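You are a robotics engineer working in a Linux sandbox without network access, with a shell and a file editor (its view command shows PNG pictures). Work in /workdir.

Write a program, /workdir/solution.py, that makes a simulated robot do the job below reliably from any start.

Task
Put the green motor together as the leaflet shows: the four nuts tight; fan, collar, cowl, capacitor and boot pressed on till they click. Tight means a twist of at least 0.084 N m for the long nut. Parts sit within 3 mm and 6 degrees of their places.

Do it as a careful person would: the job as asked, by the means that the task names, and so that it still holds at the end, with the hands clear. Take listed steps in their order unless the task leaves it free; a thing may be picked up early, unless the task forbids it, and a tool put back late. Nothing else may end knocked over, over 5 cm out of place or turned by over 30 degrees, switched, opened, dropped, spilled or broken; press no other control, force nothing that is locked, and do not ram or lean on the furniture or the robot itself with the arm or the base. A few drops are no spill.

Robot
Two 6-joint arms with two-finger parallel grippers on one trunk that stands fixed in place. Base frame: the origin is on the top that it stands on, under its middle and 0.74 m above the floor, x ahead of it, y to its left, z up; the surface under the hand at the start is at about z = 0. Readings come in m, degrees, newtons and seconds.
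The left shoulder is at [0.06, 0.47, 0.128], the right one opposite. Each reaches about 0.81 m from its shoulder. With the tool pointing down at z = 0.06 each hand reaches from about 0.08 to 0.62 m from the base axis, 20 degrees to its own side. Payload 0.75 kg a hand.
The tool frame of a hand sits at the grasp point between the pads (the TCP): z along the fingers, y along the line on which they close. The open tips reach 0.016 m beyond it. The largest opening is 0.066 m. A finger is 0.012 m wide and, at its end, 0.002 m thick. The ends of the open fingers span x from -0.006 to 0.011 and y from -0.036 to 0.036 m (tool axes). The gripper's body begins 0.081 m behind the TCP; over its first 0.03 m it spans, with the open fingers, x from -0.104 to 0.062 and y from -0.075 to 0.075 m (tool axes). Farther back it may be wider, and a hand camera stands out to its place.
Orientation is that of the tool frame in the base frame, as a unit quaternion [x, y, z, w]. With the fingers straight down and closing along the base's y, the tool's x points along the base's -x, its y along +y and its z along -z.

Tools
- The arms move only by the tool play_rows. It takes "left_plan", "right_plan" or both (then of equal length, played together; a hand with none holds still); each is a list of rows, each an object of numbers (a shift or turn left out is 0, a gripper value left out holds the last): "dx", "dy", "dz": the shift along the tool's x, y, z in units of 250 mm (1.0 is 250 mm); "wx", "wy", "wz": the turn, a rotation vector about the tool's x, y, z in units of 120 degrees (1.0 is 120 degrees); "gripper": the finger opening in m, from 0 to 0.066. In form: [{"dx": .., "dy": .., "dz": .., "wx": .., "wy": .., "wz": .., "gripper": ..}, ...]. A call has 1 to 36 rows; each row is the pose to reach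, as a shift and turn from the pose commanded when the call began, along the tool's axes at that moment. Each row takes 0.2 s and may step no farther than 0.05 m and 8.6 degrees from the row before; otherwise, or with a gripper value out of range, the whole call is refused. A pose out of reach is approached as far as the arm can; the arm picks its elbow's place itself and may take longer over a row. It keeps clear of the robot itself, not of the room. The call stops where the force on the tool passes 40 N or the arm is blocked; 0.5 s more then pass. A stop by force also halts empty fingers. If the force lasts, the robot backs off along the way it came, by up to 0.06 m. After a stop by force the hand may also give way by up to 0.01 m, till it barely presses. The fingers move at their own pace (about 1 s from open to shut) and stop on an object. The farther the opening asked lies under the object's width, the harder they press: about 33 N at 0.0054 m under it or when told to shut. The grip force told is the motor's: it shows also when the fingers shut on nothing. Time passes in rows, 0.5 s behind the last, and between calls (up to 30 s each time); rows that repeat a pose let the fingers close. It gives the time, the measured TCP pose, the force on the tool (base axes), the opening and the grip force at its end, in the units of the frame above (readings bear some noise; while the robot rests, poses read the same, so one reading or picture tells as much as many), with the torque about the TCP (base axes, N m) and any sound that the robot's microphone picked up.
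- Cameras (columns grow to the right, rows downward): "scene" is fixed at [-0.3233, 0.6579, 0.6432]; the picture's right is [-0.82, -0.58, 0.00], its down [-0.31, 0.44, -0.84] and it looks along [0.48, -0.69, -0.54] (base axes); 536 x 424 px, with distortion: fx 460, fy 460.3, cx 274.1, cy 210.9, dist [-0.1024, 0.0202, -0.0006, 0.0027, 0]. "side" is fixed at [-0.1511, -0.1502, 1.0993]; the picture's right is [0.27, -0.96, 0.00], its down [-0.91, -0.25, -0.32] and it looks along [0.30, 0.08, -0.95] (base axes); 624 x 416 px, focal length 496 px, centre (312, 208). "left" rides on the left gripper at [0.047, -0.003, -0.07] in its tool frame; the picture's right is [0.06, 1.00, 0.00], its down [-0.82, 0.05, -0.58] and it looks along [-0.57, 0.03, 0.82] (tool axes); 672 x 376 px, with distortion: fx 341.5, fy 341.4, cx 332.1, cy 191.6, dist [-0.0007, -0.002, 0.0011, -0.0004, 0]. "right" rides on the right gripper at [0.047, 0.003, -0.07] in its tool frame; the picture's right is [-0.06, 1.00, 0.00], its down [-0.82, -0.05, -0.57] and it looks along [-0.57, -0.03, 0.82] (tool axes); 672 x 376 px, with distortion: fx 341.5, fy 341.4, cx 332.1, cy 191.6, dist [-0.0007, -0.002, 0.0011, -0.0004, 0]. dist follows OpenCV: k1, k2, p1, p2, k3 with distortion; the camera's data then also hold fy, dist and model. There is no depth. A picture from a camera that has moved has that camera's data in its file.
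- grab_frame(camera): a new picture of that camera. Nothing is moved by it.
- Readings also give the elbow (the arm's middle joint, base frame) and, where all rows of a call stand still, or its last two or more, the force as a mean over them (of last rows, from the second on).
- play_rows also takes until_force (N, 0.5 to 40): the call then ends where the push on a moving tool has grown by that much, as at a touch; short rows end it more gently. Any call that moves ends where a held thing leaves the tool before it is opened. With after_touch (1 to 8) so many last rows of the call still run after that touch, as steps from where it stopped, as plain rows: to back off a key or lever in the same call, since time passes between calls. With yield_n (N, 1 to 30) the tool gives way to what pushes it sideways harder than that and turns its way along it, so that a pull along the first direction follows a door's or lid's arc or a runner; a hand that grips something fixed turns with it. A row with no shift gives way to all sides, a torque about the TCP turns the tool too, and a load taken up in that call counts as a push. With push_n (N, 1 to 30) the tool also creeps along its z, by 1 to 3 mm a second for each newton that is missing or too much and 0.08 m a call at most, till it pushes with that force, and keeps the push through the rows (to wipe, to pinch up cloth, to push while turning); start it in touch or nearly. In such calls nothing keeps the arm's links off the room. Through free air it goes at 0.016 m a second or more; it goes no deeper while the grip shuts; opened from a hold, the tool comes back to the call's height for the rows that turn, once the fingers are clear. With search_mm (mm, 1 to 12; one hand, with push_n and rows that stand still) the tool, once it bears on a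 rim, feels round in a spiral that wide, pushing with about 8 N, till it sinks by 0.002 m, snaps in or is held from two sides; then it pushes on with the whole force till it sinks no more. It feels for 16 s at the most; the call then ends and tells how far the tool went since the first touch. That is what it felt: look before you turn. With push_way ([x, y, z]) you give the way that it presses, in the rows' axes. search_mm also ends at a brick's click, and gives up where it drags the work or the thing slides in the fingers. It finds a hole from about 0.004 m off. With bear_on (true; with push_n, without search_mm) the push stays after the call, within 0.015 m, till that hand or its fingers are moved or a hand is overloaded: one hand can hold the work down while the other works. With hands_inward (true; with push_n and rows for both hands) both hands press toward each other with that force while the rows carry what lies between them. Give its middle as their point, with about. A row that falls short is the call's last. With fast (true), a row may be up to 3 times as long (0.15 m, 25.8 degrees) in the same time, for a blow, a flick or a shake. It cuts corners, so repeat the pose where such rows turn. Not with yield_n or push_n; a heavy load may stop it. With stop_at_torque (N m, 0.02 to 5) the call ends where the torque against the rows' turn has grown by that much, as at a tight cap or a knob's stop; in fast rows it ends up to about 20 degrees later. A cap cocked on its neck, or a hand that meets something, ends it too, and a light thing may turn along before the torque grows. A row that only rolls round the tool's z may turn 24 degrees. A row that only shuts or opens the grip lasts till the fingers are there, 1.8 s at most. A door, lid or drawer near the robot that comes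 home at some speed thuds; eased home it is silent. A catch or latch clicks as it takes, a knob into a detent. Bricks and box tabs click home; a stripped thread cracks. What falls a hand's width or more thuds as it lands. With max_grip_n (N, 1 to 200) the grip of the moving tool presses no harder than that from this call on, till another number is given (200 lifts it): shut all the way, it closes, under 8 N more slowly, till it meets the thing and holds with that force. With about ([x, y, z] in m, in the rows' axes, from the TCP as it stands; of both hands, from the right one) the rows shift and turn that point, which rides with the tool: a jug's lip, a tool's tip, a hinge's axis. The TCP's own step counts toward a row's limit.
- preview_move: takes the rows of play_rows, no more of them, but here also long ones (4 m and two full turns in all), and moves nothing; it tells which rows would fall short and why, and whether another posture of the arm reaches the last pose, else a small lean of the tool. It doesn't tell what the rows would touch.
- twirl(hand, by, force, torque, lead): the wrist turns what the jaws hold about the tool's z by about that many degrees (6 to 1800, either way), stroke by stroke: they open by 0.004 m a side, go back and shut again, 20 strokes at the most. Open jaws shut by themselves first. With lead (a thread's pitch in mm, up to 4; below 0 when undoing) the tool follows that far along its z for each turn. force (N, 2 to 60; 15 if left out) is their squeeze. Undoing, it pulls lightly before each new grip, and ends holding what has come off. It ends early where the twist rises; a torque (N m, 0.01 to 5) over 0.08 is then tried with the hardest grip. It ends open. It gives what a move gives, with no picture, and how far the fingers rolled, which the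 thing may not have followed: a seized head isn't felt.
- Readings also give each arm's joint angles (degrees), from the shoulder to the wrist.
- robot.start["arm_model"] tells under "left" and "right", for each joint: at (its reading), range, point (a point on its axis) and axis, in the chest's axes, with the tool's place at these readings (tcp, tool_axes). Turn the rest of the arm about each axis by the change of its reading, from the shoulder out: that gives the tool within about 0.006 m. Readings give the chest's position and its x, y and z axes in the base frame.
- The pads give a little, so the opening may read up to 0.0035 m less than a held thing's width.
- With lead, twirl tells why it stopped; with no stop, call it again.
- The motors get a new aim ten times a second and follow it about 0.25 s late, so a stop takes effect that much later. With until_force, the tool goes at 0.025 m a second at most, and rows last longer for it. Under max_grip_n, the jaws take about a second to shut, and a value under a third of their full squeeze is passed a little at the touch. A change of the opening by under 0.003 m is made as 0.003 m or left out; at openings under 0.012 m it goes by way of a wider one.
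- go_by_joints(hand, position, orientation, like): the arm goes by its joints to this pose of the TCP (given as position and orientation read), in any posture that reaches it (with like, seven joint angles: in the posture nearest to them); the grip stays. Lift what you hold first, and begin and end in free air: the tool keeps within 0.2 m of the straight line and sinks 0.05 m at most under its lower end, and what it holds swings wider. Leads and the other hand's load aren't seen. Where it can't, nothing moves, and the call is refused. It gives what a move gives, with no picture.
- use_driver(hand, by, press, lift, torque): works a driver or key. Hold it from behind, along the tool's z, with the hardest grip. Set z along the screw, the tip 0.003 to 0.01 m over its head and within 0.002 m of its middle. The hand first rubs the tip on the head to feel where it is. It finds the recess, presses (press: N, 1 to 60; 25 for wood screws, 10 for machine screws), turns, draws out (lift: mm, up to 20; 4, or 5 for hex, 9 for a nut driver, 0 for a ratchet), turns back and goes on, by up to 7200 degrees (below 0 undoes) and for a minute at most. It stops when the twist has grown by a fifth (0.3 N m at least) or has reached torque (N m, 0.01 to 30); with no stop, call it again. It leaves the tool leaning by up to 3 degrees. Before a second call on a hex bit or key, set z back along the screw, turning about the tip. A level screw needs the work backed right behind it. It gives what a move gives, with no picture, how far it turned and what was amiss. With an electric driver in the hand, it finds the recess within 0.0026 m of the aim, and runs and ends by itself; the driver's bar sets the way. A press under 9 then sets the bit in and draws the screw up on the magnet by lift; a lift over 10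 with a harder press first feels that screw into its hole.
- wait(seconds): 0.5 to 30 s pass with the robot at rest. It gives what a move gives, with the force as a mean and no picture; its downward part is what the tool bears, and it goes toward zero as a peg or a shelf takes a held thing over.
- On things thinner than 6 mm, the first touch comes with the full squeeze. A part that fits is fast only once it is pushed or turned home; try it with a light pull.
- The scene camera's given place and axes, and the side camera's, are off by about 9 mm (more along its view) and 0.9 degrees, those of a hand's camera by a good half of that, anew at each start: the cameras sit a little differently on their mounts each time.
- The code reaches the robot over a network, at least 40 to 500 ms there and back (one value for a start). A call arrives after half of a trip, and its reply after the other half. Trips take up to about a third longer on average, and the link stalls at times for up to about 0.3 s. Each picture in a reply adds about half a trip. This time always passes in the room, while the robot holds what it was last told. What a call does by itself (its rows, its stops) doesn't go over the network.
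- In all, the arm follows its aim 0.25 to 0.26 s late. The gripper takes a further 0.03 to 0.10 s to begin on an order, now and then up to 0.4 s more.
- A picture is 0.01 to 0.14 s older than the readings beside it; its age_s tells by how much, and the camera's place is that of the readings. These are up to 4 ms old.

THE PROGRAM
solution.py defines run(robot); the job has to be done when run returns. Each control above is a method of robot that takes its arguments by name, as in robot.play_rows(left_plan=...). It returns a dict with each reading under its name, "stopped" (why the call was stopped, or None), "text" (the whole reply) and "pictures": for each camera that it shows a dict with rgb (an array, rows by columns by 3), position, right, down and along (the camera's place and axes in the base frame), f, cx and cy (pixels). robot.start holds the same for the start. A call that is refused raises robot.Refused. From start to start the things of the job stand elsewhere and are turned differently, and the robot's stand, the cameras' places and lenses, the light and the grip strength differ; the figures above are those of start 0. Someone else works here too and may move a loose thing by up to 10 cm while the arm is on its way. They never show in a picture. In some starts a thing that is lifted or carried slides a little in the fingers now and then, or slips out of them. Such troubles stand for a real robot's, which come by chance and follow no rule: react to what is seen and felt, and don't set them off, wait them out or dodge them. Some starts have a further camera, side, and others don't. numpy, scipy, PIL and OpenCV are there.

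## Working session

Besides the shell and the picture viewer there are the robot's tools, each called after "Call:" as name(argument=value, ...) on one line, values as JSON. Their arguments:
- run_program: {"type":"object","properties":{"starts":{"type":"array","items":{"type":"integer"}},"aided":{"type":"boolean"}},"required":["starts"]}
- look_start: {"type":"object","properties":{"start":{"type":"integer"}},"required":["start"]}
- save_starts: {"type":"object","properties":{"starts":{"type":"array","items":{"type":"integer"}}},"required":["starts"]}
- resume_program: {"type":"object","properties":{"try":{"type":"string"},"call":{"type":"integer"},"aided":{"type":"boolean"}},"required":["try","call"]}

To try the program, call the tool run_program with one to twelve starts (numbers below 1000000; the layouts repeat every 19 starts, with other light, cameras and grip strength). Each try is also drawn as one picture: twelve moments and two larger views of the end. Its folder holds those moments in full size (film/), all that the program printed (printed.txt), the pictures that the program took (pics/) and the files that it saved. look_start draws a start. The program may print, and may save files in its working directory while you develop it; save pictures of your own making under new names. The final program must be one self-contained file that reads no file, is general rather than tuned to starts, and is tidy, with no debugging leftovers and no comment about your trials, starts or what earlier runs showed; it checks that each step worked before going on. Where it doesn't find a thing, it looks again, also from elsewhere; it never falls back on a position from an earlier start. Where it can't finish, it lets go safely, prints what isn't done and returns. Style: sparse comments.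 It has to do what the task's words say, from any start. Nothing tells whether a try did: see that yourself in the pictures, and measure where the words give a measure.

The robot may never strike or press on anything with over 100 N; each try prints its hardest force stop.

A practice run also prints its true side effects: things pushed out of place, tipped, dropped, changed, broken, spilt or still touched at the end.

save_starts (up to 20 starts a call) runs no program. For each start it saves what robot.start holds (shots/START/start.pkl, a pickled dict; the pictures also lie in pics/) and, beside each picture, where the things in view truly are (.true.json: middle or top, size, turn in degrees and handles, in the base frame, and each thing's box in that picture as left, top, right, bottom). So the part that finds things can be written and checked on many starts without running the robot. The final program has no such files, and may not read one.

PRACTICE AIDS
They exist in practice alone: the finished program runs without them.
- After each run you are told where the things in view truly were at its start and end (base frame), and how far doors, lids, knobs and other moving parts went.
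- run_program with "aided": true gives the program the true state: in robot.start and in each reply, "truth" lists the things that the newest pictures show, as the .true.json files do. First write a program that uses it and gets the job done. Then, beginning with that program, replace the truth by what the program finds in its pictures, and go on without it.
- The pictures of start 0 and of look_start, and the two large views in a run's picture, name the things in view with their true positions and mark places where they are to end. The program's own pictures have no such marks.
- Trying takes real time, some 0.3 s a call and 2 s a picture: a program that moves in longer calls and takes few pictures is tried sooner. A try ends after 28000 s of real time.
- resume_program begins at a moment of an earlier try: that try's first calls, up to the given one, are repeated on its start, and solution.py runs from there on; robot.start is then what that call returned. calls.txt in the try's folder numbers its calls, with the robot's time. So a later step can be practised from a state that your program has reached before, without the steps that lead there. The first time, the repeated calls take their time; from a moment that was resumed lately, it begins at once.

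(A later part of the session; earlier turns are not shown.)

```bash
cd /workdir; cat src/d_view.py; cat src/e_world.py
```

```text
# ---------------------------------------------------------------- pictures

BENCH_TINT = np.array([0.95, 1.0, 1.05])
# hue, its tolerance, and the ramps of saturation and brightness
COLOURS = {"copper": (20, 8, (0.3, 0.5), (0.3, 0.5)), "green": (147, 22, (0.14, 0.24), (0.2, 0.4)),
           "wood": (30, 7, (0.2, 0.3), (0.5, 0.7)), "yellow": (50, 9, (0.2, 0.38), (0.9, 1.2)),
           "brass": (45, 12, (0.06, 0.2), (0.4, 0.6)), "red": (2, 10, (0.25, 0.4), (0.7, 1.0)),
           "pink": (2, 16, (0.08, 0.2), (0.6, 0.9)), "blue": (220, 12, (0.28, 0.42), (0.7, 1.0)),
           "white": (0, 180, (0.3, 0.2), (1.15, 1.35)), "black": (0, 180, (0.5, 0.35), (0.92, 0.72)),
           "steel": (0, 180, (0.3, 0.18), (0.95, 1.25)), "grey": (0, 180, (0.35, 0.25), (0.5, 0.7))}


def on_bench(points):
    return (np.abs(points[..., 0] - 155) < 295) & (np.abs(points[..., 1]) < 535)


class View:
    """One picture with its lens. Points are given in the camera's own frame."""

    def __init__(self, picture):
        self.rgb = np.asarray(picture["rgb"])
        self.size = np.array(self.rgb.shape[1::-1])
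        self.focal = np.array([picture["f"], picture.get("fy", picture["f"])], float)
        self.centre = np.array([picture["cx"], picture["cy"]], float)
        self.lens = np.array(picture.get("dist", [0] * 5), float)
        axes = np.array([picture["right"], picture["down"], picture["along"]], float).T
        self.told = pose(1000 * np.asarray(picture["position"]), Rotation.from_matrix(axes).as_matrix())
        self.camera = self.told
        self.screens, self.clutter, self.fits, self.doubts = [], [], {}, {}

    def bend(self, flat):
        x, y = flat[..., 0], flat[..., 1]
        k1, k2, p1, p2, k3 = self.lens
        r = np.minimum(x * x + y * y, 2.0)
        gain = 1 + r * (k1 + r * (k2 + r * k3))
        return np.stack([x * gain + 2 * p1 * x * y + p2 * (r + 2 * x * x),
                         y * gain + p1 * (r + 2 * y * y) + 2 * p2 * x * y], -1)

    def project(self, points):
        return self.bend(points[..., :2] / np.maximum(points[..., 2:], 1e-3)) * self.focal + self.centre

    def pixels(self, points):
        """Where points of the base frame show."""
        return self.project(carry(inverse(self.camera), points))

    def rays(self, pixels):
        bent = (np.asarray(pixels, float) - self.centre) / self.focal
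        flat = bent
        for _ in range(6):
            flat = flat + bent - self.bend(flat)
        return unit(np.concatenate([flat, np.ones_like(flat[..., :1])], -1)) @ self.camera[:3, :3].T

    def on_level(self, pixels, z):
        rays, eye = self.rays(pixels), self.camera[:3, 3]
        return eye + rays * (z - eye[2]) / np.minimum(rays[..., 2:], -1e-3)

    def inside(self, pixels, margin=3):
        return ((pixels > margin) & (pixels < self.size - 1 - margin)).all(-1)

    @property
    @lru_cache(1)
    def image(self):
        return cv2.GaussianBlur(self.rgb.astype(np.float32), (0, 0), 0.7)

    def sample(self, pixels):
        grid = np.asarray(pixels, np.float32)
        grid = grid[None] if grid.ndim == 2 else grid
        values = cv2.remap(self.image, grid[..., 0], grid[..., 1], cv2.INTER_LINEAR, borderMode=cv2.BORDER_REPLICATE)
        return values.reshape(np.shape(pixels)[:-1] + (3,))

    @property
    @lru_cache(1)
    def gaps(self):
        """For twelve directions, each pixel's distance from the nearest edge that runs that way."""
        grey = self.image.mean(-1, keepdims=True)
        layers = np.dstack([grey, 1.4 * (self.image - grey)])
        dx, dy = cv2.Sobel(layers, -1, 1, 0), cv2.Sobel(layers, -1, 0, 1)
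        best = (dx ** 2 + dy ** 2).argmax(-1)[..., None]
        slope = np.concatenate([np.take_along_axis(d, best, -1) for d in (dx, dy)], -1)
        lines = cv2.Canny(slope[..., 0].astype(np.int16), slope[..., 1].astype(np.int16), 20, 36, L2gradient=True) > 0
        bins = [direction_bins(slope, shift) for shift in (-1, 0, 1)]
        return np.array([cv2.distanceTransform(np.uint8(~(lines & np.any([b == k for b in bins], 0))), cv2.DIST_L2, 3)
                         for k in range(12)])

    def cover(self, shapes, margin=0):
        """The pixels that these shapes, placed in the camera's frame, may cover."""
        mask = np.zeros(self.rgb.shape[:2], np.uint8)
        for solids, place in shapes:
            for solid in solids:
                points = carry(place, solid.hull)
                points = points[points[:, 2] > 0.25 * norm(points, axis=1)]
                if len(points) > 2:
                    cv2.fillConvexPoly(mask, cv2.convexHull(np.rint(self.project(points)).astype(np.int32)), 1)
        return cv2.dilate(mask, np.ones((2 * margin + 1,) * 2)) > 0

    @property
    @lru_cache(1)
    def tones(self):
        """Hue, saturation and brightness, taken against the bench top."""
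        rows, columns = np.mgrid[:self.size[1], :self.size[0]].astype(np.float32)
        grid = np.dstack([columns, rows])[4::8, 4::8]
        floor = self.on_level(grid, 0)
        bare = ~self.cover(self.screens, 4)[4::8, 4::8] & on_bench(floor)
        values = self.image[4::8, 4::8] + 1
        bare &= np.ptp(values, axis=-1) < 0.3 * values.max(-1)
        bare &= ~self.cover(self.clutter)[4::8, 4::8]
        if bare.sum() < 40:
            bare[:] = True
        values = np.log(values[bare])
        x, y = columns / len(rows[0]) - 0.5, rows / len(rows[0]) - 0.3
        terms = np.dstack([1 + 0 * x, x, y, x * x, x * y, y * y])
        known, level = terms[4::8, 4::8][bare], values.mean(1)
        base, surface = np.median(level), np.zeros(6)
        for _ in range(5):
            weight = 1 / (1 + ((level - base - known @ surface) / 0.07) ** 2) ** 2
            surface = np.linalg.solve(known.T @ (weight[:, None] * known) + 0.1 * np.eye(6),
                                      known.T @ (weight * (level - base)))
        cast = np.average(values - level[:, None], 0, weight) - np.log(BENCH_TINT)
        light = np.exp(np.float32(base) + (terms @ np.float32(surface)).clip(-0.3, 0.3))
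        return cv2.split(cv2.cvtColor(self.image / light[..., None] / np.float32(np.exp(cast)), cv2.COLOR_RGB2HSV))

    @lru_cache(12)
    def colour(self, name):
        """How well each pixel suits a colour, from 0 to 1."""
        hue, saturation, brightness = self.tones
        middle, width, (s0, s1), (b0, b1) = COLOURS[name]
        return ramp(np.abs(wrap(hue - middle)), width + 6, width) * ramp(saturation, s0, s1) * ramp(brightness, b0, b1)

    def edges(self, pixels, normals, reach, pitch=0.5):
        """Offsets along the normals at which the colour changes across them, and how strongly."""
        half = int(np.ceil(reach / pitch)) + 2
        steps = pitch * np.arange(-half, half + 1)
        line = pixels[:, None] + steps[None, :, None] * normals[:, None]
        beside = (normals[:, ::-1] * [1, -1])[:, None]
        one, middle, other = (self.sample(line + k * beside) for k in (-1, 0, 1))
        profile = (one + middle + other) / 3
        across = contrast((profile[:, 2:] - profile[:, :-2]) / (2 * pitch))
        strength = np.sqrt(np.maximum(across - 2 * contrast((one - other)[:, 1:-1] / 2), 0))
        low, mid, high = across[:, :-2] ** 0.5, across[:, 1:-1] ** 0.5, across[:, 2:] ** 0.5
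        peak = (mid > low) & (mid >= high) & (strength[:, 1:-1] > 1.5)
        offsets = steps[2:-2] + 0.5 * pitch * (low - high) / np.minimum(low - 2 * mid + high, -1e-6)
        return np.where(peak, offsets, 0), np.where(peak, strength[:, 1:-1], 0)

    def trace(self, solids, place, others=(), spacing=3.5):
        """The visible lines of a shape: its own points, their pixels and the outward normals there."""
        eye = inverse(place)[:3, 3]
        points, tangents, outward = outline(solids, eye, spacing * norm(eye) / self.focal[0])
        seen = carry(place, points)
        pixels = self.project(seen)
        along = unit(self.project(carry(place, points + 0.1 * tangents)) - pixels)
        normals = along[:, ::-1] * [1, -1]
        side = ((self.project(carry(place, points + 0.1 * outward)) - pixels) * normals).sum(1)
        normals *= np.where(side < 0, -1, 1)[:, None]
        keep = self.inside(pixels) & (seen[:, 2] > 10)
        keep[keep] = ~screened(others, carry(place, points + 0.15 * outward)[keep])
        return points[keep], pixels[keep], normals[keep], keep.mean()


def direction_bins(normals, shift=0.0):
    return np.rint(np.arctan2(normals[..., 1], normals[..., 0]) * 12 / np.pi + shift).astype(int) % 12


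def ramp(value, low, high):
    return np.clip((value - low) / (high - low), 0, 1)


def contrast(change):
    grey = change.mean(-1)
    return grey ** 2 + 2 * ((change - grey[..., None]) ** 2).sum(-1)


def screened(others, points):
    """Which points of the camera's frame lie behind these shapes."""
    out = np.zeros(len(points), bool)
    for solids, place in others:
        back = inverse(place)
        out |= hidden(solids, carry(back, points), back[:3, 3])
    return out


class Fit:
    """A shape fitted to the edges of a picture.

    place is its pose in the camera's frame; spread is the covariance of a step in its own axes.
    """

    def __init__(self, view, solids, place, spread, reach=4.0, others=(), start=None):
        self.view, self.solids, self.others = view, solids, others
        self.guess, self.place = place, place if start is None else start
        self.score, self.count, self.share, self.swell = 0.0, 0, 0.0, 0.0
        prior = np.zeros((7, 7))
        prior[:6, :6] = np.linalg.inv(spread + 1e-6 * np.eye(6))
        prior[6, 6] = 0.25 ** -2
        while self.settle(prior, reach) and reach > 1.6:
            reach = max(1.6, 0.6 * reach)

    def settle(self, prior, reach):
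        points, pixels, normals, self.share = self.view.trace(self.solids, self.place, self.others)
        self.points, self.count = points, len(points)
        if self.count < 10:
            self.score = 0.0
            return False
        offsets, strength = self.view.edges(pixels, normals, reach + 1)
        merit = strength / (strength + 8)
        slopes = np.array([((self.view.project(carry(nudged(self.place, n), points)) - pixels) * normals).sum(1)
                           for n in np.eye(6) * 0.05]).T / 0.05
        slopes = np.c_[slopes, np.ones(self.count)]
        start = np.r_[step_between(self.guess, self.place), 0]
        step = np.r_[np.zeros(6), self.swell]
        worth = min(1.0, 40 / self.count) / 0.5 ** 2
        for width in reach * np.array([0.7, 0.6, 0.5, 0.45, 0.45]):
            miss = offsets - (slopes @ step)[:, None]
            likely = merit * np.exp(-0.5 * (miss / width) ** 2)
            best = np.arange(self.count), likely.argmax(1)
            weight = worth * likely[best] / (likely[best] + 0.15)
            normal = slopes.T @ (weight[:, None] * slopes)
            pull = slopes.T @ (weight * offsets[best])
            step = np.linalg.solve(normal + prior, pull - prior @ start)
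        self.hits = (np.abs(offsets[best] - slopes @ step) < 0.9) & (strength[best] > 2)
        self.score = float(np.mean(np.where(self.hits, strength[best] / (strength[best] + 1), 0)))
        self.place, self.swell = nudged(self.place, step[:6]), step[6]
        pull = pull - normal[:, :6] @ step[:6]
        gain = normal[:6, 6] / (normal[6, 6] + prior[6, 6])
        self.information = normal[:6, :6] - np.outer(gain, normal[6, :6])
        self.pull = pull[:6] - gain * pull[6]
        return True


def search(view, solids, place, spread, others=(), paint=None, count=500):
    """Samples poses round a doubtful one; gives the merit and the pose that suits edges and colours best."""
    points, pixels, normals, _ = view.trace(solids, place, others, spacing=4.0)
    if len(points) < 8:
        return 0.0, place
    random = np.random.default_rng(0)
    chosen = random.permutation(len(points))[:160]
    points, pixels, bins = points[chosen], pixels[chosen], direction_bins(normals[chosen])

    def shown(steps, points):
        moved = points + steps[:, None, :3] + np.cross(np.radians(steps[:, None, 3:]), points)
        where = np.rint(view.project(carry(place, moved))).astype(int).clip(0, view.size - 1)
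        return where[..., 1], where[..., 0]

    def rate(steps, width):
        merit = np.exp(-0.5 * (view.gaps[(bins, *shown(steps, points))] / width) ** 2).sum(1) / (len(points) + 4)
        for colour, spots in paint or ():
            merit += 0.6 * view.colour(colour)[shown(steps, spots)].mean(1) / len(paint)
        return merit - 0.004 * ((steps @ prior) * steps).sum(1)

    slopes = np.array([(view.project(carry(nudged(place, n), points)) - pixels).ravel() for n in 0.05 * np.eye(6)])
    stiffness = slopes @ slopes.T / 0.05 ** 2 / len(points)
    prior = np.linalg.inv(spread + 1e-6 * np.eye(6))
    doubt = np.sqrt(np.trace(stiffness @ spread))
    steps = random.normal(size=(4 * count, 6)) @ np.linalg.cholesky(spread + 1e-6 * np.eye(6)).T
    for width in np.geomspace(np.clip(doubt / 4, 1.5, 6), 1.0, 3 + int(min(doubt / 4, 5))):
        merit = np.concatenate([rate(batch, width) for batch in np.array_split(steps, len(steps) // 300 + 1)])
        best = steps[np.argsort(-merit)[:count // 20]]
        scatter = np.linalg.cholesky(np.linalg.inv(4 * prior + stiffness / (0.7 * width) ** 2))
        steps = np.vstack([best, np.repeat(best, 20, 0) + random.normal(size=(20 * len(best), 6)) @ scatter.T])
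    return merit.max(), nudged(place, best[0])


# ---------------------------------------------------------------- what is where

def variances(*deviations):
    return np.diag(np.square(np.hstack(deviations).astype(float)))


class Filter:
    """A Kalman filter over the errors of both arms and of the things' poses."""

    def __init__(self):
        self.spread = np.zeros((0, 0))
        self.members = []

    def enter(self, member, spread):
        size = len(self.spread)
        member.span = slice(size, size + len(spread))
        self.spread = np.pad(self.spread, (0, len(spread)))
        self.members.append(member)
        self.reset(member, spread)

    def reset(self, member, spread, parent=None):
        """Starts a member anew, by itself or as riding on a parent."""
        self.spread[member.span] = self.spread[:, member.span] = 0
        if parent:
            link = transfer(inverse(member.pose) @ parent.pose)
            self.spread[member.span] = link @ self.spread[parent.span]
            self.spread[:, member.span] = self.spread[:, parent.span] @ link.T
        self.spread[member.span, member.span] += spread

    def fade(self, span, keep, deviations):
        self.spread[span] *= keep
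        self.spread[:, span] *= keep
        self.spread[span, span] += (1 - keep ** 2) * variances(deviations)

    def rows(self, *blocks):
        out = np.zeros((6, len(self.spread)))
        for member, block in blocks:
            out[:, member.span] = block
        return out

    def weigh(self, rows, expected, fit, blur):
        """The correction that a fit asks for, the doubt that it removes, and how surprising it is."""
        offset = step_between(expected, fit.place)
        soften = np.linalg.inv(np.eye(6) + fit.information @ blur)
        information = soften @ fit.information
        vector = soften @ (fit.information @ offset + fit.pull)
        across = self.spread @ rows.T
        inner = np.linalg.inv(np.eye(6) + information @ rows @ across)
        weights = inner @ vector
        return across @ weights, across @ inner @ information @ across.T, weights @ rows @ across @ weights

    def correct(self, correction, certainty):
        self.spread -= (certainty + certainty.T) / 2
        for member in self.members:
            member.correct(correction[member.span])


class Thing:
    """A thing on the bench.

    glimpse is the eye that found it, till a second picture bears that out; last is where it was last known to be.
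    Once it has fallen, sure sums up how much speaks for its being this way round.
    """

    def __init__(self, kind, place, state="loose"):
        self.kind, self.pose, self.state = kind, place, state
        self.missed = state == "lost"
        self.glimpse = self.last = None
        self.fallen, self.sure = False, 0.0

    def correct(self, step):
        self.pose = nudged(self.pose, step)

    @property
    def middle(self):
        return carry(self.pose, self.kind.middle)


class Linkage:
    """An arm as it truly stands: its joints are offset, bend under weight and wander a little."""
    WANDER = (0.06, 0.08, 0.08, 0.1, 0.1, 0.1)

    def __init__(self, side, start, estimate):
        self.side, self.filter = side, estimate
        way = 1 if side == "left" else -1
        self.chain = Chain(1000 * np.array(start["chest position"]) + (60, 470 * way, 0), side == "left")
        self.load = 0.0
        self.errors = np.zeros(18)
        self.q = None
        self.read(start)
        self.mount = pose()
        estimate.enter(self, variances((1.5, 1.5, 1.5, 3, 3, 2), (0.01, 0.06, 0.06, 0.3, 0.3, 0.1), self.WANDER,
                                       (5, 5, 5, 0.4, 0.4, 0.4)))

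    def read(self, reply):
        side = self.side
        q = np.delete(np.array(reply[side + "_joint angles"], float), 2)
        place = 1000 * np.array(reply[side + "_position"])
        slopes = self.chain.jacobian(q)[:3]
        q += slopes.T @ np.linalg.solve(slopes @ slopes.T + 4 * np.eye(3), place - self.chain.tool(q)[:3, 3])
        self.stand(q)
        self.width = 1000 * reply[side + "_grip_width"]
        self.force = np.array(reply[side + "_contact_force"], float)

    def stand(self, q):
        if self.q is not None:
            keep = np.exp(-norm(q - self.q) / 40)
            self.errors[12:] *= keep
            self.filter.fade(slice(self.span.start + 12, self.span.start + 18), keep, self.WANDER)
        self.q = q

    def correct(self, step):
        self.errors += step[:18]
        self.mount = nudged(self.mount, step[18:])

    def deviation(self, q):
        return self.errors[:6] + self.errors[6:12] * self.chain.moments(q, self.load) + self.errors[12:]

    @property
    def joints(self):
        return self.q + self.deviation(self.q)

    @property
    def tool(self):
        return self.chain.tool(self.joints)

    @property
    def camera(self):
        return self.tool @ self.mount

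    def slopes(self):
        """How the camera's pose, in its own axes, depends on the errors."""
        own = np.kron(np.eye(2), self.tool[:3, :3].T) @ self.chain.jacobian(self.joints)
        joints = transfer(inverse(self.mount)) @ own
        return np.hstack([joints, joints * self.chain.moments(self.q, self.load), joints, np.eye(6)])


STANDING = variances(8, 8, 0.1, 0.1, 0.1, 15)


class World:
    """The things on the bench, kept up to date from pictures."""

    def __init__(self):
        self.filter = Filter()
        self.things, self.decoys = [], []

    def add(self, kind, place, state="loose", spread=STANDING):
        thing = Thing(kind, place, state)
        self.filter.enter(thing, spread)
        self.things.append(thing)
        return thing

    def put(self, thing, kind, place, spread=STANDING, glimpse=None):
        thing.kind, thing.pose, thing.state, thing.missed, thing.glimpse = kind, place, "loose", False, glimpse
        thing.last = thing.middle if glimpse is None else thing.last
        thing.fallen, thing.sure = thing.fallen or kind is not kind.base, 0.0
        self.filter.reset(thing, spread)

    def miss(self, thing):
        """Notes that a thing is not where it was booked; if it was only glimpsed there, that was a mistake."""
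        thing.missed = True
        if thing.glimpse is not None:
            note("dismissed", thing.kind.name, thing.middle)  # dev
            thing.state = "lost"
            self.decoys.append((thing.kind, thing.middle))

    def of(self, kind, *states):
        return [t for t in self.things if t.kind.base is kind.base and (t.state in states or not states)]

    def present(self):
        return [t for t in self.things if t.state in ("loose", "placed", "fixed")]

    def certain(self, view):
        return [t for t in self.present() if not t.missed and t not in view.doubts]

    def ground(self, points):
        """The height at which a small thing rests there: on the bench or on the housing's plate."""
        on_plate = [(np.abs(carry(inverse(t.pose), points)[..., :2]) < PLATE).all(-1) for t in self.of(HOUSING)]
        return PLATE_TOP * sum(on_plate)

    def shapes(self, view, things):
        back = inverse(view.camera)
        return [(t.kind.solids, back @ t.pose) for t in things] + [(MAST + PEDESTALS, back)]

    def in_front(self, view, kind, place, thing=None):
        """The shapes that may hide a part of a thing at this place in the camera's frame."""
        middle, near = carry(place, kind.middle), []
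        for other in self.present() if thing in self.things else self.certain(view):
            there = carry(inverse(view.camera), other.middle)
            cone = np.arcsin(min(1, other.kind.size / norm(there))) + np.arcsin(min(1, kind.size / norm(middle)))
            if other is not thing and np.arccos(min(1, unit(there) @ unit(middle))) < cone:
                near.append(other)
        return view.screens + self.shapes(view, near)

    def expect(self, view, thing):
        place = inverse(view.camera) @ thing.pose
        rows = self.filter.rows((view.arm, -transfer(inverse(place)) @ view.arm.slopes()))
        if thing in self.things:
            rows[:, thing.span] = np.eye(6)
        return place, rows, rows @ self.filter.spread @ rows.T

    def accept(self, view, thing, fit, limit=30.0):
        place, rows, _ = self.expect(view, thing)
        sight = np.r_[inverse(place)[:3, 3] - thing.kind.middle, 0, 0, 0]
        blur = variances([0.12] * 3, [0.15] * 3) + np.outer(sight, sight) * (0.12 / thing.kind.radius + 0.002) ** 2
        correction, certainty, fit.surprise = self.filter.weigh(rows, place, fit, blur)
        if fit.surprise > limit:
            return False
        self.filter.correct(correction, certainty)
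        view.camera = view.arm.camera
        return True

    def match(self, view, thing, extra=0.0):
        """Fits a thing near where it is expected."""
        place, _, spread = self.expect(view, thing)
        spread = 2 * spread + variances([0.3] * 3, [0.3] * 3) + extra
        return locate(view, thing.kind, place, spread, self.in_front(view, thing.kind, place, thing))

    def either_way(self, view, thing):
        """Books a fallen part the other way round once the pictures suit that better."""
        kind, ways = thing.kind, []
        about = pose((2 * kind.middle[0], 0, 0), rz(180)) if kind.on_side else pose()
        for thing.kind, thing.pose in ((kind, thing.pose), (kind.twin, thing.pose @ about)):
            ways.append((thing.kind, thing.pose, self.match(view, thing, variances(1.5, 1.5, 0.1, 0.1, 0.1, 2))))
        counts, scores = np.array([(fit.count, fit.score) for *_, fit in ways]).T
        if counts.min() > 30 and scores.max() > 0.6:
            thing.sure += counts * (scores - 0.5) @ (1, -1) / counts.max()
        note("either way", kind.name, type(kind).__name__, counts, scores, thing.sure)  # dev
        turned = bool(thing.sure < -0.03)
        thing.kind, thing.pose, _ = ways[turned]
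        if turned:
            thing.sure = -thing.sure
            self.filter.reset(thing, STANDING)

    def calibrate_mount(self, view):
        """Finds the camera's place on the hand from the outlines of the empty fingers."""
        arm = view.arm
        solids, expected = finger_edges(arm.width), inverse(arm.mount)
        rows = self.filter.rows((arm, np.hstack([np.zeros((6, 18)), -transfer(arm.mount)])))
        spread = 2 * rows @ self.filter.spread @ rows.T + variances([0.3] * 3, [0.1] * 3)
        fit = Fit(view, solids, expected, spread, start=search(view, solids, expected, spread, count=1500)[1])
        if fit.score < 0.75:
            return False
        self.filter.correct(*self.filter.weigh(rows, expected, fit, variances([0.4] * 3, [0.2] * 3))[:2])
        return True

    def candidates(self, view, kind):
        """Places where the picture has this kind's colour and nothing known stands."""
        colour, inner, outer, level = kind.paint[0]
        pitch = float(np.clip(outer / 8, 1.0, 4.0))
        xs, ys = np.arange(-150, 480, pitch), np.arange(-560, 560, pitch)
        pixels = np.empty((len(ys), len(xs), 2), np.float32)
        for rows in np.array_split(np.arange(len(ys)), 16):
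            points = np.stack(np.meshgrid(xs, ys[rows], level), -1)[:, :, 0]
            points[..., 2] += self.ground(points) * (kind.size < 35)
            seen = carry(inverse(view.camera), points)
            pixels[rows] = np.where(seen[..., 2:] > 20, view.project(seen), -9)
        taken = self.shapes(view, [t for t in self.certain(view) if t.kind.height > 20 or t.kind.radius > kind.radius - 3])
        raised = [([solid for solid in solids if solid.hull[:, 2].max() > 7], place) for solids, place in taken]
        free = ~view.cover(view.screens + raised, 1)
        suits, shown = (cv2.remap(np.float32(layer), pixels, None, cv2.INTER_LINEAR)
                        for layer in (view.colour(colour) * free, free))
        reach = kind.radius + 7
        radii = norm(np.dstack(np.mgrid[-reach:reach + pitch:pitch, -reach:reach + pitch:pitch]), axis=-1)
        band, beyond = (radii > inner - 0.5) & (radii < outer + 0.5), (radii > reach - 4) & (radii < reach)
        rest = (radii < inner - 2) | beyond if 2 < inner < 9 else beyond
        mean = lambda layer, kernel: cv2.filter2D(layer, -1, np.float32(kernel / kernel.sum()))
        response = (mean(suits, band) - mean(suits, rest)) / np.maximum(mean(shown, band), 0.6)
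        peaks = (response > 0.3) & (response == cv2.dilate(response, np.ones((int(kind.radius / pitch) * 2 + 1,) * 2)))
        spots = [np.array([xs[j], ys[i], 0]) for i, j in np.argwhere(peaks)[np.argsort(-response[peaks])[:6]]]
        return [spot + self.ground(spot) * (kind.size < 35) * UP for spot in spots if on_bench(spot)]

    def examine(self, view, kind, spot):
        """The best fit of a thing of this kind that rests on the bench near a spot."""
        extra = variances([2 + min(kind.radius, 80) / 10] * 2, 0.1, 0.1, 0.1, 6)
        yaws = np.arange(0, kind.period or 1, 15)
        fits = [self.match(view, Thing(kind, pose(spot, rz(yaw))), extra) for yaw in yaws]
        return max(fits, key=lambda fit: fit.score)

    def discover(self, view, kind):
        """Fits of things of this kind that are not known to stand there."""
        found = []
        for spot in self.candidates(view, kind):
            fit = self.examine(view, kind, spot)
            if fit.score > 0.6 and fit.paint > 0.5 and fit.share > 0.55:
                found.append(fit)
        return found


def locate(view, kind, place, spread, others):
    """Fits a kind of thing near a pose in the camera's frame, searching first if that is doubtful."""
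    middle = carry(place, kind.middle)
    across = np.eye(3) - np.outer(unit(middle), unit(middle))
    motion = across @ place[:3, :3] @ transfer(pose(-kind.middle))[:3]
    doubt = np.sqrt(np.trace(motion @ spread @ motion.T)) * view.focal[0] / norm(middle)

    def paint(place):
        bands = [(colour, spots[~screened(others + [(kind.solids, place)], carry(place, spots + 0.5 * UP))
                                & view.inside(view.project(carry(place, spots)))]) for colour, spots in kind.spots]
        return [band for band in bands if len(band[1]) > 3]

    start = search(view, kind.solids, place, spread, others, paint(place))[1] if doubt > 2 else place
    fit = Fit(view, kind.solids, place, spread, 3.0, others, start)
    fit.paint = min((view.colour(colour)[tuple(np.rint(view.project(carry(fit.place, spots))).astype(int).T[::-1])].mean()
                     for colour, spots in paint(fit.place)), default=0.0)
    fit.merit = fit.score + fit.paint / 4
    return fit
```

```bash
cd /workdir; cat src/g_scene.py
```

```text
# ---------------------------------------------------------------- looking about

LOOSE = (BLOCK, ROTOR, SHIELD, COWL, FAN, BOOT, CAPACITOR, BEARING, SLINGER, SEAL, COLLAR, SPACER, NUT)


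def pointing(yaw, tilt):
    """Tool axes with the camera's view along yaw and the fingers tilted that way."""
    return rz(yaw) @ ry(-tilt) @ DOWN


class Bench:
    """Both arms and what they know of the bench."""

    def __init__(self, robot):
        self.robot = robot
        self.world = World()
        self.arms = [Arm(robot, side, self.world.filter) for side in SIDES]
        self.left, self.right = self.arms
        self.housing = self.cup = None
        self.lens = {}
        for kind in LOOSE + (NUT,) * 3:
            self.world.add(kind, pose(), "lost")

    def outward(self, arm, point):
        return heading(point[:2] - arm.chain.shoulder[:2])

    def station(self, arm, bearing, radius, level, tilt=0.0, roll=0.0):
        """A pose by its bearing from the shoulder, counted from straight ahead toward the other arm."""
        yaw = bearing * arm.chain.sign
        return pose(arm.chain.shoulder * [1, 1, 0] + around(radius, yaw, level), pointing(yaw + roll, tilt))

    def park(self, arm):
        home = self.station(arm, 35, 230, 280)
        if norm((arm.tool - home)[:3, 3]) > 30:
            self.travel(arm, home)

    def travel(self, arm, goal, grip=None, skip=()):
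        """Takes a hand to a pose round whatever is in the way."""
        other = self.arms[arm is self.left]
        if norm((other.tool - goal)[:3, 3]) < 380 and not other.held:
            self.park(other)
        stretches = Room(self.world, skip).route(arm, goal, max(arm.width, grip or 0))
        if stretches is None:
            raise Trouble("no free way for the %s hand" % arm.side)
        rows = [row for stretch in stretches for row in arm.paced(stretch, 20 if arm.load > 0.3 else 28)]
        arm.follow(rows or [arm.chain.joints(goal)], grip)

    def look(self, arm, discover=True):
        view = arm.picture()
        view.gripped = arm.held and self.feel(view)
        self.study(view, discover)
        return view

    def feel(self, view):
        """Fits the held part in a picture, also where it has slid or swung; tells whether it was found."""
        arm, best = view.arm, None
        kind, view.screens = arm.held.kind, view.screens[:1]
        others = self.world.in_front(view, kind, arm.seen)
        pivot = inverse(arm.grip) @ pose((kind.pad, 0, TIP - 4))

        def spread_of(slip, slide, swing):
            own = variances(slip, 0.4, slip, 0.5, swing, min(swing, 5))
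            return transfer(pivot) @ own @ transfer(pivot).T + variances(0, 0, slide, 0, 0, 0)

        for k, (slip, slide, swing) in enumerate(((0.5, 0.4, 1), (1.2, 3, 4), (3.5, 4, 14), (2, 3, 8), (1, 1.5, 3))):
            fit = locate(view, kind, best.place if k > 2 else arm.seen, spread_of(slip, slide, swing), others)
            note("feel", kind.name, slip, fit.score, fit.paint, step_between(arm.grip, arm.mount @ fit.place))  # dev
            if best is None or fit.score > best.score + (0.08 if k < 3 else 0.04):
                best = fit
            if best.score > 0.72:
                break
        for swing in (25, -25, 50, -50, 75, -75) * (best.score < 0.5 or kind is ROTOR.lying):
            fit = locate(view, kind, arm.seen @ pivot @ pose(axes=ry(swing)) @ inverse(pivot), spread_of(2, 3, 10), others)
            note("swing", swing, fit.score)  # dev
            if fit.score > max(best.score, 0.55):
                best = fit
        note_fit(view, arm.held, best)  # dev
        if best.score > 0.42:
            arm.seen = best.place
        arm.aim(view)
        return best.score > 0.42

    def study(self, view, discover=True):
        """Brings everything that a picture shows up to date."""
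        world = self.world
        view.clutter = world.shapes(view, world.present())
        distance = lambda thing: norm(thing.middle - view.camera[:3, 3])
        for thing in sorted(world.present(), key=lambda t: distance(t) / t.kind.size):
            kind, middle = thing.kind, carry(inverse(view.camera), thing.middle)
            size = kind.size * view.focal[0] / distance(thing)
            if kind is LEAFLET or thing in view.fits or middle[2] < 20 or size < 9 or not view.inside(view.project(middle), -size):
                continue
            loose = thing.state == "loose"
            if loose and thing.fallen and kind.twin and size > 22:
                world.either_way(view, thing)
            fit = world.match(view, thing)
            shown = fit.count > 20 and (fit.share > 0.25 or fit.count > 50)
            good = shown and fit.score > 0.55 and fit.merit > loose * (0.9 if thing.missed else 0.72)
            if good and world.accept(view, thing, fit):
                view.fits[thing], thing.missed = fit, False
                sight = lambda eye: unit(eye - thing.middle)
                if thing.glimpse is None or fit.merit > 0.9 and size > 13 and sight(thing.glimpse) @ sight(view.camera[:3, 3]) < 0.96:
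                    thing.glimpse, thing.last = None, thing.middle
            elif loose and fit.share > 0.8 and size > 13:
                world.miss(thing)
            if loose and shown and fit.merit < 0.95:
                view.doubts[thing] = fit.merit
            note_fit(view, thing, fit)  # dev
        if discover:
            self.find_more(view)
        note_view(self, view)  # dev

    @contextmanager
    def recall(self, view):
        """Puts an earlier picture where the arm is now known to have stood."""
        arm, now = view.arm, view.arm.q
        arm.stand(view.q)
        arm.aim(view)
        yield view
        arm.stand(now)

    def find_more(self, view):
        world = self.world
        (block,), (rotor,) = world.of(BLOCK), world.of(ROTOR)
        for fit in world.discover(view, STAND)[:1] if rotor.missed else ():
            world.put(block, BLOCK, upright(view.camera @ fit.place))
            world.accept(view, block, fit)
            world.put(rotor, ROTOR, shifted(block.pose, ROTOR_IN_BLOCK * UP), variances(2, 2, 0.3, 1, 1, 0.1))
            note("found stand", block.pose[:2, 3], fit.score, fit.paint)  # dev
        for kind in filter(self.lacking, LOOSE):
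            gone = [t for t in world.of(kind) if t.missed and t.last is not None]
            stances = ([kind] * (kind not in (BLOCK, ROTOR) or not rotor.missed) + [kind.lying] * bool(gone)
                       + [kind.inverted] * any(t.fallen for t in gone))
            found = [(fit, stance) for stance in filter(None, stances) for fit in world.discover(view, stance)]
            for fit, stance in sorted(found, key=lambda pair: -pair[0].merit):
                self.enter(view, stance, fit)

    def enter(self, view, kind, fit):
        """Books a fit as a part that is lacking, also in place of another that suits the picture less."""
        world, place = self.world, view.camera @ fit.place
        place = upright(place, world.ground(place[:3, 3]) * (kind.size < 35))
        gap = lambda thing: norm((thing.pose - place)[:2, 3])
        beaten = [t for t, merit in view.doubts.items() if gap(t) < 0.3 * (kind.width + t.kind.width) and merit < fit.merit - 0.12]
        taken = Room(world, beaten + [t for t in world.things if t.missed]).points - place[:3, 3]
        mistakes = sum(other is kind and norm(carry(place, kind.middle) - spot) < 8 for other, spot in world.decoys)
        sight = view.camera[:3, 3] - carry(place, kind.middle)
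        if unit(sight)[2] < 0.5 or kind.size * view.focal[0] / norm(sight) < (10 if kind.on_side else 8):
            return
        if fit.merit < 0.8 + 0.15 * mistakes or norm(taken[np.abs(taken[:, 2] - 10) < 8, :2], axis=1).min() < 0.3 * kind.width + 2:
            return
        for thing in beaten:
            note("beaten", thing.kind.name, view.doubts[thing])  # dev
            thing.state, thing.missed = "lost", True
        for thing in sorted((t for t in world.of(kind) if t.missed), key=lambda t: 20 if t.last is None else norm(t.last - place[:3, 3]))[:1]:
            note("found", kind.name, type(kind).__name__, place[:3, 3], heading(place[:, 0]), fit.score, fit.paint)  # dev
            world.put(thing, kind, place, glimpse=view.camera[:3, 3])
            view.doubts.pop(thing, None)
            if fit.merit < 0.95:
                view.doubts[thing] = fit.merit
            if world.accept(view, thing, fit):
                view.fits[thing] = fit

    def calibrate(self, arm):
        """Learns the errors of an arm from its fingers and from views of the housing."""
        world, views, mounted = self.world, [], 0
        for bearing, radius, level in ((77, 300, 270), (60, 300, 290), (92, 300, 290), (75, 220, 330), (75, 370, 290)):
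            self.travel(arm, self.station(arm, bearing, radius, level, 5), OPEN)
            view = self.lens[arm.side] = arm.picture()
            if not mounted:
                arm.mount = inverse(arm.chain.tool(arm.q)) @ view.told
                mounted += world.calibrate_mount(view)
                arm.aim(view)
            fit = next((f for f in world.discover(view, HOUSING) if f.score > 0.66), None) if not self.housing else None
            if fit:
                place = upright(view.camera @ fit.place)
                place = place @ pose(axes=rz(-90 * round(heading(place[:, 0]) / 90)))
                self.housing = world.add(HOUSING, place, "fixed", variances(30, 30, 0.1, 0.05, 0.05, 10))
                fit = world.match(view, self.housing)
            elif self.housing:
                fit = max((world.match(view, self.housing, variances([spread] * 3, [spread / 10] * 3))
                           for spread in (0, 3, 8)), key=lambda f: f.score)
            note("first look", arm.side, mounted, fit and fit.score)  # dev
            if mounted and fit and fit.score > 0.66 and world.accept(view, self.housing, fit):
                break
        else:
            raise Trouble("the housing was not found")
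        centre = self.housing.pose[:3, 3]
        yaw = self.outward(arm, centre)
        for back, level, roll, tilt in ((75, 225, 0, 0), (45, 215, 45, 10), (45, 215, -45, 10), (125, 220, 0, 20)):
            self.travel(arm, pose(centre - around(back, yaw + roll) + level * UP, pointing(yaw + roll, tilt)))
            views.append(self.look(arm, discover=False))
        return views

    def find_cup(self, views):
        spots = [self.housing.pose @ pose(around(CUP_RADIUS, angle)) for angle in range(0, 360, 90)]
        merits = np.zeros(4)
        for view in views:
            for i, spot in enumerate(spots):
                place = inverse(view.camera) @ spot
                fit = locate(view, CUP, place, variances(0.7, 0.7, 0.7, 0.3, 0.3, 0.3), self.world.in_front(view, CUP, place))
                merits[i] += fit.count * (fit.score - 0.5)
        note("cup", merits)  # dev
        if merits.max() < 10:
            raise Trouble("the capacitor's cup was not found")
        self.cup = self.world.add(CUP, spots[merits.argmax()], "fixed")
        self.world.filter.reset(self.cup, variances(0.4, 0.4, 0.3, 0.05, 0.05, 0.05), self.housing)

    def find_leaflet(self, views):
        """Places the leaflet where its border has paper inside and something darker outside."""
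        share = np.linspace(-1, 1, 9)
        border = np.array([(210 * s, 0) for s in share[1:-1]] * 2 + [(210 * w, 130 + 110 * s) for w in (-1, 1) for s in share])
        inward = np.array([(0, 1)] * 14 + [(1, 0)] * 9 + [(-1, 0)] * 9)
        board = np.array([(0, 1, 0), unit((135, 0, 265))])

        def pixels(view, poses, own):
            flat = (own[:, 0] + 1j * own[:, 1]) * np.exp(1j * np.radians(poses[:, 2:])) + poses[:, :1] + 1j * poses[:, 1:2]
            seen = carry(inverse(view.camera), np.dstack([flat.real, flat.imag, own[:, 2] + 0 * flat.real]))
            return np.where(seen[..., 2:] > 30, view.project(seen), -9).astype(np.float32)

        def merit(poses, depth):
            total = np.zeros(len(poses))
            for view in views:
                light = ramp(view.tones[2] * (view.tones[1] < 0.3), 1.1, 1.3)
                layers = np.float32(np.dstack([light, ~view.cover(view.screens, 4)]))
                for batch in np.array_split(np.arange(len(poses)), 12):
                    inner, outer = (cv2.remap(layers, pixels(view, poses[batch], (border + by * inward) @ board), None,
                                              cv2.INTER_NEAREST) for by in (depth, -depth))
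                    total[batch] += ((inner - outer)[..., 0] * (inner * outer)[..., 1]).sum(1)
            return total

        poses = np.mgrid[220:520:10.0, -220:221:12.0, -24:25:4.0].reshape(3, -1).T
        best = poses[merit(poses, 11).argmax()]
        poses = best + np.mgrid[-16:17:2.0, -18:19:3.0, -5:5.1:1.0].reshape(3, -1).T
        merits = merit(poses, 4)
        x, y, yaw = poses[merits.argmax()]
        note("leaflet", x, y, yaw, merits.max())  # dev
        if merits.max() > 10:
            self.world.add(LEAFLET, pose((x, y, 0), rz(yaw)), "fixed")

    def survey(self):
        for arm in self.arms:
            arm.sync()
        for arm in self.arms:
            home = arm.chain.joints(self.station(arm, 35, 230, 280))
            arm.follow(arm.paced(np.linspace(arm.joints, home, 30)), OPEN)
        views = []
        for arm in (self.right, self.left):
            views += self.calibrate(arm)
            self.park(arm)
        for view in views:
            view.camera = view.arm.chain.tool(view.q + view.arm.deviation(view.q)) @ view.arm.mount
        self.find_cup(views)
        self.find_leaflet(views)
        for view in views:
            with self.recall(view):
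                self.study(view)
        self.seek(LOOSE, views)

    def watch(self, point, count=3, distances=(60, 110)):
        """Gives pictures of a point, each from another side."""
        used = []
        for _ in range(count):
            room, options = Room(self.world), []
            for arm, yaw, back in itertools.product(self.arms, range(0, 360, 20), distances):
                axes = pointing(yaw, 5)
                tool = pose(point - axes @ (-back / 1.6, 0, back), axes)
                if not arm.held and arm.reach(tool) is not None and room.clearance(tool, OPEN) > 12:
                    camera = tool @ arm.mount
                    hidden_share = screened([(t.kind.solids, inverse(camera) @ t.pose) for t in self.world.present()],
                                            carry(inverse(camera), point + around(14, range(0, 360, 45), 3))).mean()
                    novelty = min([abs(wrap(yaw - other)) for other in used] + [70])
                    options.append((norm((tool - arm.tool)[:3, 3]) / 5 + back / 3 + 100 * hidden_share - 2 * novelty, yaw, arm, tool))
            if not options:
                return
            _, yaw, arm, tool = min(options, key=lambda option: option[0])
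            used.append(yaw)
            self.travel(arm, tool, OPEN)
            yield self.look(arm)

    def confirm(self, thing):
        """Takes a closer look at a thing that has been seen only once."""
        for _ in self.watch(thing.middle, 2, (100, 140)):
            if thing.glimpse is None or thing.missed:
                return
        self.world.miss(thing)

    def lacking(self, kind):
        return any(thing.missed for thing in self.world.of(kind))

    def coverage(self, view, spots):
        """How well a picture would show a small thing at each of these spots."""
        seen = carry(inverse(view.camera), spots)
        pixels = view.project(seen)
        shown = view.inside(pixels, 20) & (seen[:, 2] > 50)
        mask = view.cover(view.screens + self.world.shapes(view, [t for t in self.world.present() if t.kind.height > 20]), 12)
        shown[shown] = ~mask[tuple(pixels[shown].astype(int).T[::-1])]
        return shown * ramp(norm(seen, axis=1), 460, 300) * ramp((view.camera[2, 3]) / norm(seen, axis=1), 0.55, 0.8)

    def seek(self, kinds, views=(), most=16):
        """Looks at what has been seen least of the bench till all things of these kinds are found."""
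        spots = np.mgrid[-130:445:12.0, -528:529:12.0, 8:9].reshape(3, -1).T
        unseen = np.where(cKDTree(Room.FIXED).query(spots)[0] > 15, 1.0, 0.0)
        for view in views:
            unseen *= 1 - 0.85 * self.coverage(view, spots)
        for _ in range(most):
            wanted = [kind for kind in kinds if self.lacking(kind)]
            if not wanted:
                return True
            likely = np.where((np.abs(spots[:, 1]) < 420) & (spots[:, 0] < 390), 1.0, 0.2)
            for thing in self.world.things:
                if thing.kind.base in wanted and thing.missed and thing.last is not None:
                    away = norm((spots - thing.last)[:, :2], axis=1)
                    likely += 20 * np.exp(-(away / 110) ** 4) + 4 * np.exp(-(away / 220) ** 2)
            options, room = [], Room(self.world)
            for arm in [arm for arm in self.arms if not arm.held]:
                view = copy.copy(self.lens[arm.side])
                view.screens = [(fingers(OPEN), inverse(arm.mount))]
                for bearing, radius, roll in itertools.product(range(-5, 135, 15), range(140, 540, 65), (-60, 0, 60)):
                    tool = self.station(arm, bearing, radius, 215 + 45 * self.lacking(ROTOR), -10, roll)
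                    if arm.reach(tool) is not None and norm(tool - arm.tool) > 15 and room.clearance(tool, OPEN) > 22:
                        view.camera = tool @ arm.mount
                        gain = (likely * unseen * self.coverage(view, spots)).sum()
                        options.append((gain / (1 + norm((tool - arm.tool)[:3, 3]) / 900), arm, tool))
            _, arm, tool = max(options, key=lambda option: option[0])
            note("seek", [k.name for k in wanted], arm.side, tool[:3, 3], _)  # dev
            self.travel(arm, tool, OPEN)
            unseen *= 1 - 0.85 * self.coverage(self.look(arm), spots)
        return False


def upright(place, level=0.0):
    return pose((*place[:2, 3], level), rz(heading(place[:, 0])))
```

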